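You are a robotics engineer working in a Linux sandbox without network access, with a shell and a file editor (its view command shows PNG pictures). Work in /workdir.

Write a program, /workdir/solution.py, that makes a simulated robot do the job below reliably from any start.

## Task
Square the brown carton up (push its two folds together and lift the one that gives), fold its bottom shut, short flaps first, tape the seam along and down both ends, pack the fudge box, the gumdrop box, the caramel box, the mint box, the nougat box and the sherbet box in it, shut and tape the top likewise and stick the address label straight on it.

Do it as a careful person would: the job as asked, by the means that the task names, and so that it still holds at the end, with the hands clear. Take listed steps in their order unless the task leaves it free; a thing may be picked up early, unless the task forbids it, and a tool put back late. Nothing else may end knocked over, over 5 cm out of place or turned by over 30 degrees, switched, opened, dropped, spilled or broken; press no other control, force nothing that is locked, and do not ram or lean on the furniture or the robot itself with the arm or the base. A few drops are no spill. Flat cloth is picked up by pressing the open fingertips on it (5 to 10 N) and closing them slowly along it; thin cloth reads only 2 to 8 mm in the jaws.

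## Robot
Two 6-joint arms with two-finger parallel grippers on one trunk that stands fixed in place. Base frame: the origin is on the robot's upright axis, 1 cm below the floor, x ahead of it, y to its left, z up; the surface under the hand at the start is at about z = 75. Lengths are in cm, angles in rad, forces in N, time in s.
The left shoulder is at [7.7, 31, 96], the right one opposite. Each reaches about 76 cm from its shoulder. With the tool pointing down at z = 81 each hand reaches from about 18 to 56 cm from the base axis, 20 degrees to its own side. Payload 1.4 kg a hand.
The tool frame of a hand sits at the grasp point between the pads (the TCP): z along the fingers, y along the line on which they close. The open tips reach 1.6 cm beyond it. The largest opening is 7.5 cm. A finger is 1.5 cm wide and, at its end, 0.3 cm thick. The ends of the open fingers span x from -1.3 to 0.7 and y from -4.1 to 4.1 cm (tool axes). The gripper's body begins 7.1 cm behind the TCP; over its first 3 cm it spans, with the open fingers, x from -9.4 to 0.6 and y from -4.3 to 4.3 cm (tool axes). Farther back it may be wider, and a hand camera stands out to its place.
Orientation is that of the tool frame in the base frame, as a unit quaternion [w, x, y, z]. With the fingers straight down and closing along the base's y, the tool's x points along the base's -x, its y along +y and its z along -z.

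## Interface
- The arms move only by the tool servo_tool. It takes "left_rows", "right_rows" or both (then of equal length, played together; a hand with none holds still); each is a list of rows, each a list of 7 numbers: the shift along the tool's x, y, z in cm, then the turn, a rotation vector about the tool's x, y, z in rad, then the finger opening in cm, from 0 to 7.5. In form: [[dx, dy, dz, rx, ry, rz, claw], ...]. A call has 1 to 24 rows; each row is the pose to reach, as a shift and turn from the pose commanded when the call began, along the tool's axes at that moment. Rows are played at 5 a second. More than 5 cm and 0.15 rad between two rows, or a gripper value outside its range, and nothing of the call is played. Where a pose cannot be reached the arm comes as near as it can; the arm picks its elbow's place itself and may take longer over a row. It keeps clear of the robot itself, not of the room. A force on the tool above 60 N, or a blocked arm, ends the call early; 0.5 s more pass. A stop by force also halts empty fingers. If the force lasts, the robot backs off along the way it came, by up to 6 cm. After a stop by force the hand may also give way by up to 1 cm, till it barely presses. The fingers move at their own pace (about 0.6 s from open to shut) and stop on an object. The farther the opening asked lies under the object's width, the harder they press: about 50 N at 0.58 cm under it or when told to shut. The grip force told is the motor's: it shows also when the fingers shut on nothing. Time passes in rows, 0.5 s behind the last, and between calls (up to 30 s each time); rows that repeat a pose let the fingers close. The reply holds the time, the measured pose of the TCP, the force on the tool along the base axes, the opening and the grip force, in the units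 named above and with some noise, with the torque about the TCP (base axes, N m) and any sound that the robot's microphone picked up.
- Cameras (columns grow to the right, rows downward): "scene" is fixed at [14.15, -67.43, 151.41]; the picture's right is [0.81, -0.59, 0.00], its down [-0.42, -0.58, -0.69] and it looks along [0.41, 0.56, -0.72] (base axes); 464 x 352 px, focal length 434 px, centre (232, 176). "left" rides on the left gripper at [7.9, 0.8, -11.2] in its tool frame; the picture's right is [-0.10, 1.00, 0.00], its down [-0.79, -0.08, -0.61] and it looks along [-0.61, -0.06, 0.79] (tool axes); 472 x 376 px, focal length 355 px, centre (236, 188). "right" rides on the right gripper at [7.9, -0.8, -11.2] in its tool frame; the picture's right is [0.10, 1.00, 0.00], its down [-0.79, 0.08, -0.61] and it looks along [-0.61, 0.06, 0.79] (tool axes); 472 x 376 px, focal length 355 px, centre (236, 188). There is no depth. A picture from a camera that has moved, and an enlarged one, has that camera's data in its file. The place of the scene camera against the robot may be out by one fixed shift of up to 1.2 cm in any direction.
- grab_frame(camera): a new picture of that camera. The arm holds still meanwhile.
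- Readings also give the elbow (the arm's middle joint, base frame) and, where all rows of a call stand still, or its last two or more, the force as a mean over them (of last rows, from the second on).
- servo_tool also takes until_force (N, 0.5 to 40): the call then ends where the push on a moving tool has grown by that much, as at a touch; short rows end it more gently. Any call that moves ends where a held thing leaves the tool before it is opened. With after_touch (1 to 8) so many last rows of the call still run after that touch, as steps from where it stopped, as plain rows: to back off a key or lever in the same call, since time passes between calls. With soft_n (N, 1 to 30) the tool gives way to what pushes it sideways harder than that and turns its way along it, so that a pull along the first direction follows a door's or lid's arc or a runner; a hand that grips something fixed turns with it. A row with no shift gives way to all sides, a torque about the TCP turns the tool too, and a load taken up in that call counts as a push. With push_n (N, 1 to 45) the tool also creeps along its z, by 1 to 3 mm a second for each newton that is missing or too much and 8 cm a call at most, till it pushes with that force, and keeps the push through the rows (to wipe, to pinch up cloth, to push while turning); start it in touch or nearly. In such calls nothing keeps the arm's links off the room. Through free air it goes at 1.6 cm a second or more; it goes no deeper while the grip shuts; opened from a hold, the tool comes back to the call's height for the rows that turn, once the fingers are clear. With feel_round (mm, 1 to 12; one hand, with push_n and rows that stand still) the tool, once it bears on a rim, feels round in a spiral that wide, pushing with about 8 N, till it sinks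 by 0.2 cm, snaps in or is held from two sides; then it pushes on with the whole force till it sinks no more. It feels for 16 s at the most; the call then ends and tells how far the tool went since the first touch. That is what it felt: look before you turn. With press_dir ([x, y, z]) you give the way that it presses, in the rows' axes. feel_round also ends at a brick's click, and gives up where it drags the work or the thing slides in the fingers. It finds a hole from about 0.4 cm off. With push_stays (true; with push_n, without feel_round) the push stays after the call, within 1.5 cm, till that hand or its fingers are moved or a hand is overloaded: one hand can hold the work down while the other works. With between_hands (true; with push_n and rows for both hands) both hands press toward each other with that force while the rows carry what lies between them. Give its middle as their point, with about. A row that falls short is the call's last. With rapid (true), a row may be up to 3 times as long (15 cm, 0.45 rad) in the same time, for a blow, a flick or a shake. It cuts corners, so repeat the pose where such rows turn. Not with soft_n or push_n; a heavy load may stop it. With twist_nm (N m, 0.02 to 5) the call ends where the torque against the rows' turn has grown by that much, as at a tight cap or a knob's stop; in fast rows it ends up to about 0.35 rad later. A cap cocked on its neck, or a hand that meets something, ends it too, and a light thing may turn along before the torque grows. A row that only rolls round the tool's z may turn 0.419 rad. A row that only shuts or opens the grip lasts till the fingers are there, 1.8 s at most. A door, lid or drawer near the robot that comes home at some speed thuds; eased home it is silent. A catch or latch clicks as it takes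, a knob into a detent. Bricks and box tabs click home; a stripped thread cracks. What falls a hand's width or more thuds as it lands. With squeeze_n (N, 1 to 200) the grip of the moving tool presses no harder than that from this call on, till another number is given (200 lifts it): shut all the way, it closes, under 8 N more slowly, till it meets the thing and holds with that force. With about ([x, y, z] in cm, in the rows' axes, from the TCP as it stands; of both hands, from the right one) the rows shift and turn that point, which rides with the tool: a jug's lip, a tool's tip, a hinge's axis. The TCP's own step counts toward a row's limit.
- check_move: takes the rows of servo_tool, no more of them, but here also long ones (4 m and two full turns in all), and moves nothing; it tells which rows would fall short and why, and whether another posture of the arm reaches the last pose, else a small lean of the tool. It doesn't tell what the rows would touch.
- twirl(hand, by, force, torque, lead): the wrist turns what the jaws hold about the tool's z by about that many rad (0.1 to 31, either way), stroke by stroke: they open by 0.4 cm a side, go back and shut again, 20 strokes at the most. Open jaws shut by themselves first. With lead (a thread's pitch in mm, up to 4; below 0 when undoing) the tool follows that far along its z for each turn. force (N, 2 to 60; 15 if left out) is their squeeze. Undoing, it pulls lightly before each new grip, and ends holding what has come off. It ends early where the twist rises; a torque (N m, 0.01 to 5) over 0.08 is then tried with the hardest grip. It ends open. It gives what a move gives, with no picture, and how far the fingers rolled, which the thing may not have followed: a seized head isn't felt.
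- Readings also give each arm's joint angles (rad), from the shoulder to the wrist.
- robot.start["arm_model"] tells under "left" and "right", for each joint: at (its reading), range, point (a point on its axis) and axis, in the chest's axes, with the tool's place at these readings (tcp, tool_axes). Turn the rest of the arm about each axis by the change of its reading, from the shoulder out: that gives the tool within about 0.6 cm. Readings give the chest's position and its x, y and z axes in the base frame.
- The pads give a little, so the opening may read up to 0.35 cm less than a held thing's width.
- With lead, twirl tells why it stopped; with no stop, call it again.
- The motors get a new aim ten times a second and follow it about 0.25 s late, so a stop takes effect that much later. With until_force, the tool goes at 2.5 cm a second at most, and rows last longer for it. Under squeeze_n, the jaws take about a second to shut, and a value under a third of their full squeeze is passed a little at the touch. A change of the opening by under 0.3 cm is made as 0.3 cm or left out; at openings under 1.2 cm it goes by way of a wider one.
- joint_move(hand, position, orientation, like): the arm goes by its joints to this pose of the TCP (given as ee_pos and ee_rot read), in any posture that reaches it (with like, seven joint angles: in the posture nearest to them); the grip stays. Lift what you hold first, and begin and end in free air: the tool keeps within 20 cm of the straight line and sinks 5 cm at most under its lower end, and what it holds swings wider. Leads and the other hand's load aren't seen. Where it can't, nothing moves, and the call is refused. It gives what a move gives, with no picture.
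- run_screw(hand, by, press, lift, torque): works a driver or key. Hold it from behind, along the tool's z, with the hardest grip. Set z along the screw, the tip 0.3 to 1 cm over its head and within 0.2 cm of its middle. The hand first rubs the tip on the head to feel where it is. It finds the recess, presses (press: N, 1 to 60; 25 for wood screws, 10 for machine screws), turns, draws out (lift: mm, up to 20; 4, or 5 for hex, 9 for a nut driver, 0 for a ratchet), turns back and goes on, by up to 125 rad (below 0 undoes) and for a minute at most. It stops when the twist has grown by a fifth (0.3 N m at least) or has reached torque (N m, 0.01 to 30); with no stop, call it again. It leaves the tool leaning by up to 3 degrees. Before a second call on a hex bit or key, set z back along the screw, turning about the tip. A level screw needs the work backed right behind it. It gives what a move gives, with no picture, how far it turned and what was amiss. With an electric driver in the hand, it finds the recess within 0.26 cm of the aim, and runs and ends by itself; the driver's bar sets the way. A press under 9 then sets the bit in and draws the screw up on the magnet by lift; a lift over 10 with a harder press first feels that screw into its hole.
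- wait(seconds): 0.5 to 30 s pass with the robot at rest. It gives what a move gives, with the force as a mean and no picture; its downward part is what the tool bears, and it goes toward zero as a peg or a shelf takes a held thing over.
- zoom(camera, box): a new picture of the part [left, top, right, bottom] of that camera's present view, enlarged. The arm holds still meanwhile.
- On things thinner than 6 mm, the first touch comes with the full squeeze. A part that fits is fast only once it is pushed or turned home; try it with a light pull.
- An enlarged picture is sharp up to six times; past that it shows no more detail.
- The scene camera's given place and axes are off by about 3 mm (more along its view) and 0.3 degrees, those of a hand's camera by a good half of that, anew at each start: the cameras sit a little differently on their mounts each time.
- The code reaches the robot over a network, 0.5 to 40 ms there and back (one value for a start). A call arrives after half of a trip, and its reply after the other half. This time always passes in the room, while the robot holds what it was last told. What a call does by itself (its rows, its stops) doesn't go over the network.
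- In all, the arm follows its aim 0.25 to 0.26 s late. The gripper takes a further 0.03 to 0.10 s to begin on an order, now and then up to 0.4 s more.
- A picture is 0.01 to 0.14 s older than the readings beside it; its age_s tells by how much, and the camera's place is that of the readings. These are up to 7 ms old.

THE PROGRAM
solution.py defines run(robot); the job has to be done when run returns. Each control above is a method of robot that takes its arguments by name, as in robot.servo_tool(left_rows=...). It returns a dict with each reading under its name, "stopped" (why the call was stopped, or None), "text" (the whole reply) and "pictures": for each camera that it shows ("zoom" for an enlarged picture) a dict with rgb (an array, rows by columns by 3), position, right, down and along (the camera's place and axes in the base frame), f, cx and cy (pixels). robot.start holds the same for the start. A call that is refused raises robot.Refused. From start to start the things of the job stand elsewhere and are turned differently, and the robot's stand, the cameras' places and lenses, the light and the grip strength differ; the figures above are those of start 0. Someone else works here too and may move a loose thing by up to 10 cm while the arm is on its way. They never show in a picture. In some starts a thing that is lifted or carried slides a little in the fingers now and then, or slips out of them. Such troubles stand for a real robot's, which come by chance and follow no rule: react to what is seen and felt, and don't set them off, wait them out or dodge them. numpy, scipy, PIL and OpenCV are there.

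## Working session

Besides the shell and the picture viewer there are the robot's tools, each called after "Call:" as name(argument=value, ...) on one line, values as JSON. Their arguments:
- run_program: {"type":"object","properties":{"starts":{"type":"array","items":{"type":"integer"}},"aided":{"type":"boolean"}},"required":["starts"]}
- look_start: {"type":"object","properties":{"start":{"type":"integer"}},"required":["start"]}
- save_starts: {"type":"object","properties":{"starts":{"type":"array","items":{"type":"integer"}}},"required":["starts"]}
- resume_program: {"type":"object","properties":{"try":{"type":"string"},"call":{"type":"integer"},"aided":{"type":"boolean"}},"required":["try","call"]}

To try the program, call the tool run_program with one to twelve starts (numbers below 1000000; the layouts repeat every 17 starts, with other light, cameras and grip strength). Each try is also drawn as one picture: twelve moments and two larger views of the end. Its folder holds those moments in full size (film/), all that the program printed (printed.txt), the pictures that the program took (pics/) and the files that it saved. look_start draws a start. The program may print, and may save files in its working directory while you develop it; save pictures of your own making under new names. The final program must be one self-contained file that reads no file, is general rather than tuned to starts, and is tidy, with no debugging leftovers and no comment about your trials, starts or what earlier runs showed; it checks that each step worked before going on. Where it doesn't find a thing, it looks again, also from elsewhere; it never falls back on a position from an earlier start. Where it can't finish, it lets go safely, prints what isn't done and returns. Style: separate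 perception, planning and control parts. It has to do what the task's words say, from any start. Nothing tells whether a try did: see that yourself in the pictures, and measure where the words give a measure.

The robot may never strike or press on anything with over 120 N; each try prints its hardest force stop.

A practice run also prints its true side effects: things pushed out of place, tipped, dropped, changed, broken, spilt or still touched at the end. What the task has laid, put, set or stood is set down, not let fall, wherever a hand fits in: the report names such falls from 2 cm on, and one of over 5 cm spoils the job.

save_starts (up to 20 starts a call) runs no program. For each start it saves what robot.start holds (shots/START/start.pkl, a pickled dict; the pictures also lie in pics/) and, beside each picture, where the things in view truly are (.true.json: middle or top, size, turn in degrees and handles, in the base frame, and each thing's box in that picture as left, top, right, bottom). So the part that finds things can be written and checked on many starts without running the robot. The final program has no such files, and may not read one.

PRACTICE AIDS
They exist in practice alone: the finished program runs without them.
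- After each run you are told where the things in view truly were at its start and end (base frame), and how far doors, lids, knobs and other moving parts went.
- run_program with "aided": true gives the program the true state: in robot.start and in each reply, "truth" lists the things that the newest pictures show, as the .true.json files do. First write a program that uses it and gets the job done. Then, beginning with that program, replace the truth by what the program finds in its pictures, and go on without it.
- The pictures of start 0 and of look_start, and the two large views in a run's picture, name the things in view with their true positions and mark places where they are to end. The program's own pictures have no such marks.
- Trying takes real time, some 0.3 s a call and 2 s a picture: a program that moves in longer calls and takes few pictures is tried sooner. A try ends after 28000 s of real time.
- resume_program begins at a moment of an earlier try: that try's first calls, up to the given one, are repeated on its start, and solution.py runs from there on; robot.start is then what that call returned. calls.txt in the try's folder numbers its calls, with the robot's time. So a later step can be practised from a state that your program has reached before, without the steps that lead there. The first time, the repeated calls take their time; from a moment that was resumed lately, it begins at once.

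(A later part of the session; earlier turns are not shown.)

```bash
cd /workdir && ls && wc src/* && ls runs | tail -20
```

```text
S.py
__pycache__
build
dev.json
dm
dry.py
dry2.py
dryr.py
dv.py
ed.py
exp
fake.py
lg
lk.py
mk
mont.py
pics
runs
shots
show
solution.py
src
start0
tmp
   151    510   4385 src/a_geometry.py
   110    770   5898 src/b_arm.py
   219   1229   9458 src/c_things.py
   230   1356  12140 src/d_vision.py
   100    526   5280 src/d_w_calib.py
   216   1390  11411 src/e_find.py
   168    980   8525 src/f_planning.py
   381   3118  22581 src/g_plans.py
   164    715   7468 src/h_control.py
   206   1208  11015 src/i_eyes.py
   754   3880  40154 src/j_job.py
   154    661   9871 src/z_dev.py
  2853  16343 148186 total
074_start0
074_start1
074_start2
074_start3
074_start4
074_start5
075_start5
076_start13
077_start0
077_start10
077_start11
077_start12
077_start14
077_start15
077_start16
077_start2
077_start6
077_start7
077_start8
077_start9
```

```bash
cd /workdir && sed -n 1,380p src/j_job.py
```

```text
# =============================================================================================
# The job
# =============================================================================================

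class Worker:
    """What all steps share: the workplace, the hands and eyes, and ways to try a thing again."""

    def __init__(self, robot):
        self.place = Workplace()
        self.hands = Hands(robot)
        self.eyes = Eyes(self.hands, self.place)
        self.spot = self.packing_spot = None

    def room(self, *without):
        return room_of(self.place, *without)

    def room_for(self, hand, *without):
        """The room with the other arm in it, if that has to stay where it is."""
        other = OTHER[hand]
        return replace(self.room(*without), balls=self.hands.balls(other) if self.hands.busy(other) else ())

    def give_way(self, hand, tools):
        """Take an idle hand out of the way of the other one's poses."""
        hands = self.hands
        if not hands.busy(hand) and Room(0, balls=hands.balls(hand)).apart(*hands.arm[OTHER[hand]].swept(tools)).min() < 6:
            hands.travel(hand, ASIDE[hand], self.room())

    def until(self, done, act, look=lambda: None, tries=3):
        """Act and look until the check is met; after trouble, let go and begin again from what is then seen."""
        trouble = None
        for _ in range(tries):
            if done():
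                return
            try:
                act()
            except Trouble as caught:
                trouble = caught
                print(f'Trying again: {trouble}')
                self.let_go()
            look()
        if not done():
            raise trouble or Trouble('it did not work in several tries')

    def shape(self, done, act, tries=3, **spread):
        """The same for work on the carton; `spread` tells which of its measures may turn out otherwise."""
        seen = [self.place.carton]
        self.until(lambda: done(self.place.carton), act,
                   lambda: seen.append(self.eyes.look_at_carton(or_else=seen[-1:], **spread)), tries)

    def persist(self, act):
        """The same for an action that checks itself; gives its result."""
        results = []
        self.until(lambda: results, lambda: results.append(act()))
        return results[0]

    def let_go(self, which=HANDS):
        """Stop pushing, open the fingers and draw the hands back. A hand that still carries something keeps it."""
        hands = self.hands
        for hand in which:
            if hands.load[hand] is None:
                with contextlib.suppress(Trouble):
                    hands.move(**{hand: hands.tool(hand)})
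                    if hands.opening(hand) > 0.1 or hands.pinching[hand]:
                        hands.grip(**{hand: min(OPEN, hands.opening(hand) + 3)})
                    hands.draw_back(hand, 6, UP - 2 * hands.tool(hand)[:3, 2])
                hands.pinching[hand] = hands.holding_down[hand] = False

    def hold_down(self, tool, force, gap, height):
        """Come down from the height with the left hand, and keep pressing at this pose."""
        hands = self.hands
        hands.grip(left=gap)
        hands.travel('left', shift(z=height) @ tool, self.room())
        hands.move(left=shift(z=height - 0.5) @ tool)
        tool = pose(place_of(tool - hands.tool('left')) * [1, 1, 0]) @ tool
        hands.holding_down['left'] = True
        hands.move(left=[hands.pressing('left', shift(z=part * height) @ tool, -share * force * UP)
                         for part, share in ((0.5, 0), (0, 0.4), (0, 1))], step=1)

    def lift_off(self, hand, tool, height):
        """Stop holding something down at this pose."""
        self.hands.move(**{hand: tool}, step=2)
        self.hands.draw_back(hand, height, UP - 0.4 * tool[:3, 2])
        self.hands.holding_down[hand] = False

    def survey(self):
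        self.eyes.survey()
        self.spot, self.packing_spot = (plan_work_spot(self.hands.arm, self.place, upright) for upright in (False, True))

    def clear_hands(self):
        for hand in HANDS:
            self.hands.travel(hand, REST[hand], self.room())


class BoxHandler(Worker):
    """Moves the boxes of sweets."""
    SQUEEZE = 12        # the boxes are of thin card

    def room_round(self, box):
        """The light carton gets a wide berth, as a mere brush would shift it or bend a flap."""
        carton = self.place.carton
        return self.room(box, carton).plus(carton.blocks(), spare=0 if carton.lying else 1.8)

    def take_box(self, name, hand, pick):
        hands, box = self.hands, self.place.boxes[name]
        hands.travel(OTHER[hand], REST[OTHER[hand]], self.room())
        hands.grip(**{hand: OPEN})
        hands.travel(hand, shift(z=5) @ pick, self.room())
        hands.move(**{hand: shift(z=3.5) @ pick})
        lag = place_of(shift(z=3.5) @ pick - hands.tool(hand))
        if not self.eyes.still_there(hand, box, lambda view: like_box(view, name, box.place)):
            raise Trouble(f'the {name} box has been moved')
        hands.move(**{hand: pose(lag) @ pick}, step=1.2)
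        hands.grip_gently(hand, self.SQUEEZE)
        hands.move(**{hand: shift(z=5) @ pick}, step=1.2)
        if abs(hands.opening(hand) - box.size[1]) > 1:
            hands.move(**{hand: pick}, step=1.2)
            raise Trouble(f'the {name} box is not well in the hand')

    @contextlib.contextmanager
    def carrying_box(self, name, hand, pick, load):
        """After trouble on the way the box is put back or, if it has slipped out, expected under the hand."""
        hands, box = self.hands, self.place.boxes[name]
        self.take_box(name, hand, pick)
        hands.load[hand] = load
        try:
            yield
        except Trouble:
            if hands.holds(hand):
                hands.travel(hand, shift(z=5) @ pick, self.room(box), step=3)
                hands.move(**{hand: pick}, step=1.2)
            else:
                x, y, _ = place_of(hands.tool(hand))
                self.place.boxes[name] = replace(box, x=x, y=y, table=self.place.table)
            hands.load[hand] = None
            raise
        hands.load[hand] = None

    def move_box(self, name, hand, goals, merits):
        hands, place, box = self.hands, self.place, self.place.boxes[name]
        room = self.room_round(box)
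        index, pick, put = plan_transfer(hands.arm[hand], box, goals, merits, room, room, OPEN, neat=False)
        with self.carrying_box(name, hand, pick, box_load(box, inverse(put) @ goals[index])):
            hands.travel(hand, shift(z=5) @ put, self.room(box), step=3)
            hands.move(**{hand: put}, step=1.2)
        place.boxes[name] = replace(box.moved_to(goals[index]), table=goals[index][2, 3])
        hands.grip(**{hand: OPEN})
        hands.move(**{hand: shift(z=5) @ put})

    def nudge_box(self, name, hand):
        hands = self.hands
        goal, (hover, *tools) = plan_nudge(hands.arm[hand], self.place.boxes[name], self.place)
        hands.travel(OTHER[hand], REST[OTHER[hand]], self.room())
        hands.grip(**{hand: 0})
        hands.travel(hand, hover, self.room())
        self.place.boxes[name] = goal
        hands.move(**{hand: tools}, step=0.8)

    def fetch_box(self, name, busy):
        """Bring a box to where the left hand reaches it well or, failing that, a stage nearer."""
        place, box = self.place, self.eyes.look_at_box(name)
        with contextlib.suppress(NoWay):
            return self.move_box(name, 'left', *free_spots(box, place, busy, self.packing_spot))
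        if place.carton.lying:
            with contextlib.suppress(NoWay):
                return self.move_box(name, 'right', *handover_spots(box, place.carton))
        with contextlib.suppress(NoWay):
            return self.nudge_box(name, 'left')
        return self.nudge_box(name, 'right')

    def lies_well(self, name, busy):
        box = self.place.boxes[name]
        room = self.room(box, self.place.carton).plus(self.packing_spot.blocks(), spare=3.5)
        (_, pitch, _), _, comfort = rate_picks(self.hands.arm['left'], box, room, neat=False)
        return distance_to([box], busy).min() > 0 and box.table < self.place.table + CARD and (comfort[np.abs(pitch) < 50] > 0.05).any()

    def gather_boxes(self):
        """Take the boxes off the ground that the carton will need, and bring them within the left hand's reach."""
        place, goal = self.place, plan_squaring_spot(self.place, self.spot)
        ways = [place.carton.moved_to(blend(place.carton.frame, goal.frame, part)) for part in (0, 0.3, 0.6, 1)]
        busy = busy_ground(*((way, (-21, 21), (-14.5, 14.5)) for way in ways[1:]), *((way, (-25, -21), (-5, 3)) for way in ways),
                           (goal, (-25, 5), (-16, 16)), (self.spot, (-21, 19), (-14, 14)),
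                           (plan_rolling_spot(place, self.spot), (-14, 14), (-26, 11)), self.packing_area())
        for name in sorted(BOXES, key=lambda name: norm(place.boxes[name].place - place_of(self.hands.arm['left'].base))):
            self.until(lambda: self.lies_well(name, busy), lambda: self.fetch_box(name, busy), tries=6)

    def packing_area(self):
        return self.packing_spot, (-20, 19), (-14, 11)


class Packer(BoxHandler):
    """Puts the boxes into the carton with the left hand."""

    def plan_packing(self, box, packed):
        """The hand leans toward the middle, as the open fingers are wider than the box."""
        arm, carton = self.hands.arm['left'], self.place.carton
        release, panels = box.size[1] + 0.8, carton.blocks()[:8]
        tilt, turn, closer = grid([-6, -3, 0, 3, 6, 9, 12], [0, 180], [0, 0.35, 0.7] if packed.x < 3 else [0])
        goals = (carton.frame @ packed.frame @ shift(closer, 0, 0.3 + 0.07 * np.abs(tilt))
                 @ rot_x(7 * np.sign(packed.y)) @ rot_y(tilt) @ rot_z(turn))
        room, entrance = (self.room(box, carton).plus(panels[::2], spare=0.2).plus(panels[1::2], spare=vec(0, spare, 0.3))
                          for spare in ((0.7, 1) if packed.x < 3 else (2, 2)))
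        index, pick, put = plan_transfer(arm, box, goals, -0.006 * np.abs(tilt) - 0.15 * closer,
                                         self.room_round(box), room, release, neat=True)
        load = box_load(box, inverse(put) @ goals[index])
        return pick, load, plan_entry(arm, carton, put, max(1.8, 4.4 - packed.table), entrance, release), put

    def pack_box(self, name):
        hands, place = self.hands, self.place
        box = self.eyes.look_at_box(name)
        packed = packing_place(place.carton, box)
        try:
            pick, load, entry, put = self.plan_packing(box, packed)
        except NoWay:
            self.fetch_box(name, busy_ground(self.packing_area()))
            return
        with self.carrying_box(name, 'left', pick, load):
            hands.travel('left', entry[0], self.room(box), step=3)
            hands.move(left=entry[1:], step=1.5)
            put = pose(place_of(entry[-1] - hands.tool('left')) * [1, 1, 0.5]) @ put
            hands.move(left=put, step=0.8)
        place.boxes[name] = replace(box.moved_to(place.carton.frame @ packed.frame), table=place.table + packed.table)
        hands.grip(left=hands.opening('left') + 1)
        hands.move(left=[shift(z=2) @ put, *entry[-2::-1]], step=2)

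    def pack(self, name):
        place = self.place
        self.until(lambda: place.carton.holds(place.boxes[name]), lambda: self.pack_box(name), tries=6)
        box = place.boxes.pop(name)
        place.carton = replace(place.carton, contents=(*place.carton.contents, packing_place(place.carton, box)))
        self.eyes.look_at_carton(['left'], x=1, y=1, yaw=3)


class GunHandler(Worker):
    """Takes up the tape gun and lays it down."""
    grasp = gun_home = gun_rest = None

    def bearing_gun(self, gun_pose, force=np.zeros(3)):
        """The pose to aim at so that the sagging arm has the gun here and pushes with its roller."""
        in_tool = inverse(self.grasp)
        return self.hands.arm['right'].exerting(gun_pose @ self.grasp, (Gun.WEIGHT * UP, apply(in_tool, Gun.WEIGHT_AT)),
                                                (force, apply(in_tool, Gun.ROLLER)))

    def take_gun(self, hanging):
        hands = self.hands
        hands.grip(right=OPEN)
        gun, self.grasp = self.eyes.look_at_gun(), gun_grasp(hanging)
        pick = gun.own_frame @ self.grasp
        hands.travel('right', shift(z=8) @ pick, self.room())
        hands.move(right=shift(z=5) @ pick)
        if not self.eyes.still_there('right', gun, like_gun):
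            raise Trouble('the tape gun has been moved')
        hands.move(right=pose(place_of(shift(z=5) @ pick - hands.tool('right'))) @ pick, step=1.5)
        hands.grip(right=0)
        if not 1.4 < hands.opening('right') < 2.8:
            raise Trouble('the tape gun is not well in the hand')
        hands.move(right=[self.bearing_gun(shift(z=up) @ gun.own_frame) for up in (1, 10)], step=1)
        hands.load['right'], self.place.gun = gun_load(self.grasp), None

    def lay_gun(self, gun):
        hands = self.hands
        hands.travel('right', self.bearing_gun(shift(z=10) @ gun.own_frame), self.room(), step=3)
        hands.move(right=[self.bearing_gun(shift(z=1) @ gun.own_frame), gun.own_frame @ self.grasp], step=1)
        hands.grip(right=6)
        hands.load['right'], self.place.gun = None, gun
        hands.move(right=shift(z=9) @ gun.own_frame @ self.grasp)

    @contextlib.contextmanager
    def carrying_gun(self, hanging, goal):
        """Take up the gun, and lay it at the goal afterwards, also after trouble."""
        hands = self.hands
        self.persist(lambda: self.take_gun(hanging))
        try:
            yield
            self.lay_gun(goal)
        except Trouble:
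            self.let_go(['left'])
            if hands.load['right'] is not None and hands.holds('right'):
                hands.draw_back('right', 8, UP)
                self.lay_gun(goal)
            elif not self.place.gun:
                hands.load['right'], self.place.gun = None, goal.moved_to(hands.tool('right') @ inverse(self.grasp))
            raise

    def move_gun(self, goal):
        with self.carrying_gun(False, goal):
            pass

    def ready_gun(self):
        """Turn the gun aside so that it can be gripped for taping."""
        self.gun_home = self.eyes.look_at_gun()
        self.gun_rest = plan_gun_rest(self.hands.arm['right'], self.place, self.spot)
        self.persist(lambda: self.move_gun(self.gun_rest))

    def return_gun(self):
        self.persist(lambda: self.move_gun(self.gun_home))


class Erector(BoxHandler):
    """Squares the carton, stands it up and turns it over."""

    def squeeze_folds(self, carton, pitches, force, corner=0.):
        """Aims for both hands that push the two folds toward each other."""
        tools = {'left': fold_touch(carton, 'left', pitches['left'], corner, -0.5),
                 'right': fold_touch(carton, 'right', pitches['right'], corner, -0.5 - 2.5 * ramp(corner, 25, 90))}
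        way = unit(place_of(tools['right'] - tools['left']))
        forces = {'left': force * carton.way(1, 0, 0) - 2 * UP, 'right': -force * way}
        return {hand: self.hands.pressing(hand, tools[hand], forces[hand]) for hand in HANDS}

    def fold_pitch(self, hand, corners):
        carton = self.place.carton
        return plan_fold_pitch(self.hands.arm[hand], lambda pitch: [fold_touch(carton, hand, pitch, corner, up, 1.5)
                                                                    for corner in corners for up in (4, 0.5)], self.room(carton), 0)

    def slide_flat(self, goal):
        """Between two pads, which grip the card where the fingers' outsides would slip."""
        hands, carton = self.hands, self.place.carton
        ways = [carton.moved_to(blend(carton.frame, goal.frame, part)) for part in np.linspace(0, 1, 6)]
        stations = [(carton, 4, 1.5), (carton, -0.3, 1.5), *((way, -0.3) for way in ways), (goal, 0, 1.5), (goal, 4, 1.5)]
        paths, aims, pull = {}, {}, 2 * unit(goal.place - carton.place)
        for hand in HANDS:
            pitch = plan_fold_pitch(hands.arm[hand], lambda pitch: [fold_clasp(way, hand, pitch, up, 1.5) for way in (carton, goal)
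                                                                    for up in (4, 0.5)], self.room(carton), OPEN, 0)
            paths[hand] = [fold_clasp(way, hand, pitch, *offsets) for way, *offsets in stations]
            aims[hand] = [hands.pressing(hand, tool, way.way(-7 * SIDE[hand], 0, -1) + pull * (way is not ways[0]))
                          for tool, way in zip(paths[hand][2:], ways)]
        hands.grip(left=OPEN, right=OPEN)
        for hand in HANDS:
            hands.travel(hand, paths[hand][0], self.room())
        hands.move(**{hand: paths[hand][1] for hand in HANDS}, step=1.2)
        hands.move(**aims, step=0.8)
        self.place.carton = ways[-1]
        hands.move(**{hand: paths[hand][-2:] for hand in HANDS}, step=1.2)

    def unfold(self):
        """Push the folds together, lift the right one as it gives, and lead it up until the walls stand."""
        hands, carton = self.hands, self.place.carton
        corner = carton.corner if carton.corner > 8 else 0
        pitches = {hand: self.fold_pitch(hand, (corner, 45, 90)) for hand in HANDS}
        hands.grip(left=0, right=0)
        for hand in HANDS:
            hands.travel(hand, fold_touch(carton, hand, pitches[hand], corner, 4, 1.5), self.room())
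        hands.move(**{hand: fold_touch(carton, hand, pitches[hand], corner, -0.5, 1.5) for hand in HANDS}, step=1.2)
        hands.move(**self.squeeze_folds(carton, pitches, 4 if corner else 8, corner), step=1)
        if not corner:
            corner, spans = 32, []
            for force in range(8, 42, 3):
                hands.move(**self.squeeze_folds(carton, pitches, force, corner), step=1)
                spans.append(norm(hands.fingertip('left') - hands.fingertip('right')) + 0.06 * force)
                if spans[-1] < min(spans[0] - 0.6, carton.length + carton.width + 1):
                    break
        aims = [self.squeeze_folds(carton, pitches, 4, now) for now in np.linspace(corner + 3, 94, 7)]
        hands.move(**{hand: [aim[hand] for aim in aims] for hand in HANDS}, step=1.2)
        hands.wait(4)
        hands.move(right=[self.squeeze_folds(carton, pitches, 0, now)['right'] for now in (85, 70, 55)], step=1.2)
        self.place.carton = carton.opened_to(50)
        hands.draw_back('left', 5)
        hands.draw_back('right', 5, carton.way(1, 0, 1))

    def overbend(self):
        """Lean the walls so far over that they spring back to square.

        The left hand keeps the carton from sliding until the right one can do so by pressing down on it.
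        """
        hands, carton = self.hands, self.place.carton
        stations = [(carton.corner, 3, STRADDLE_GAP, 3), *((corner, 1.6, STRADDLE_GAP) for corner in np.linspace(carton.corner, 104, 4)),
                    (104, 0, STRADDLE_GAP), *((corner, 0, OPEN) for corner in (104, 114, 124, 136)), (88, 3, OPEN, 3)]
        pitch = plan_fold_pitch(hands.arm['right'], lambda pitch: [fold_straddle(carton, pitch, *station) for station in stations],
                                self.room(carton), OPEN, 5)
        hover, *tools, clear = (fold_straddle(carton, pitch, *station) for station in stations)
        rising, leaning, pitch = tools[:5], tools[5:], self.fold_pitch('left', [104])
        hands.grip(left=0, right=STRADDLE_GAP)
        hands.travel('left', fold_touch(carton, 'left', pitch, 104, 3, 2.5), self.room())
        hands.move(left=[fold_touch(carton, 'left', pitch, 104, up, 0.3) for up in (1, -0.7)], step=1.2)
        hands.travel('right', hover, self.room())
        self.place.carton = carton.opened_to(104)
        for tool, press in zip(rising, (0, 0, 0, 0, 10)):
            hands.insist(right=hands.pressing('right', tool, carton.way(-3, 0, -press)), step=1)
        hands.gap['right'] = OPEN
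        hands.insist(right=hands.pressing('right', leaning[0], carton.way(-1, 0, -12)), step=1)
        hands.draw_back('left', 8, carton.way(-1, 0, 0.7))
```

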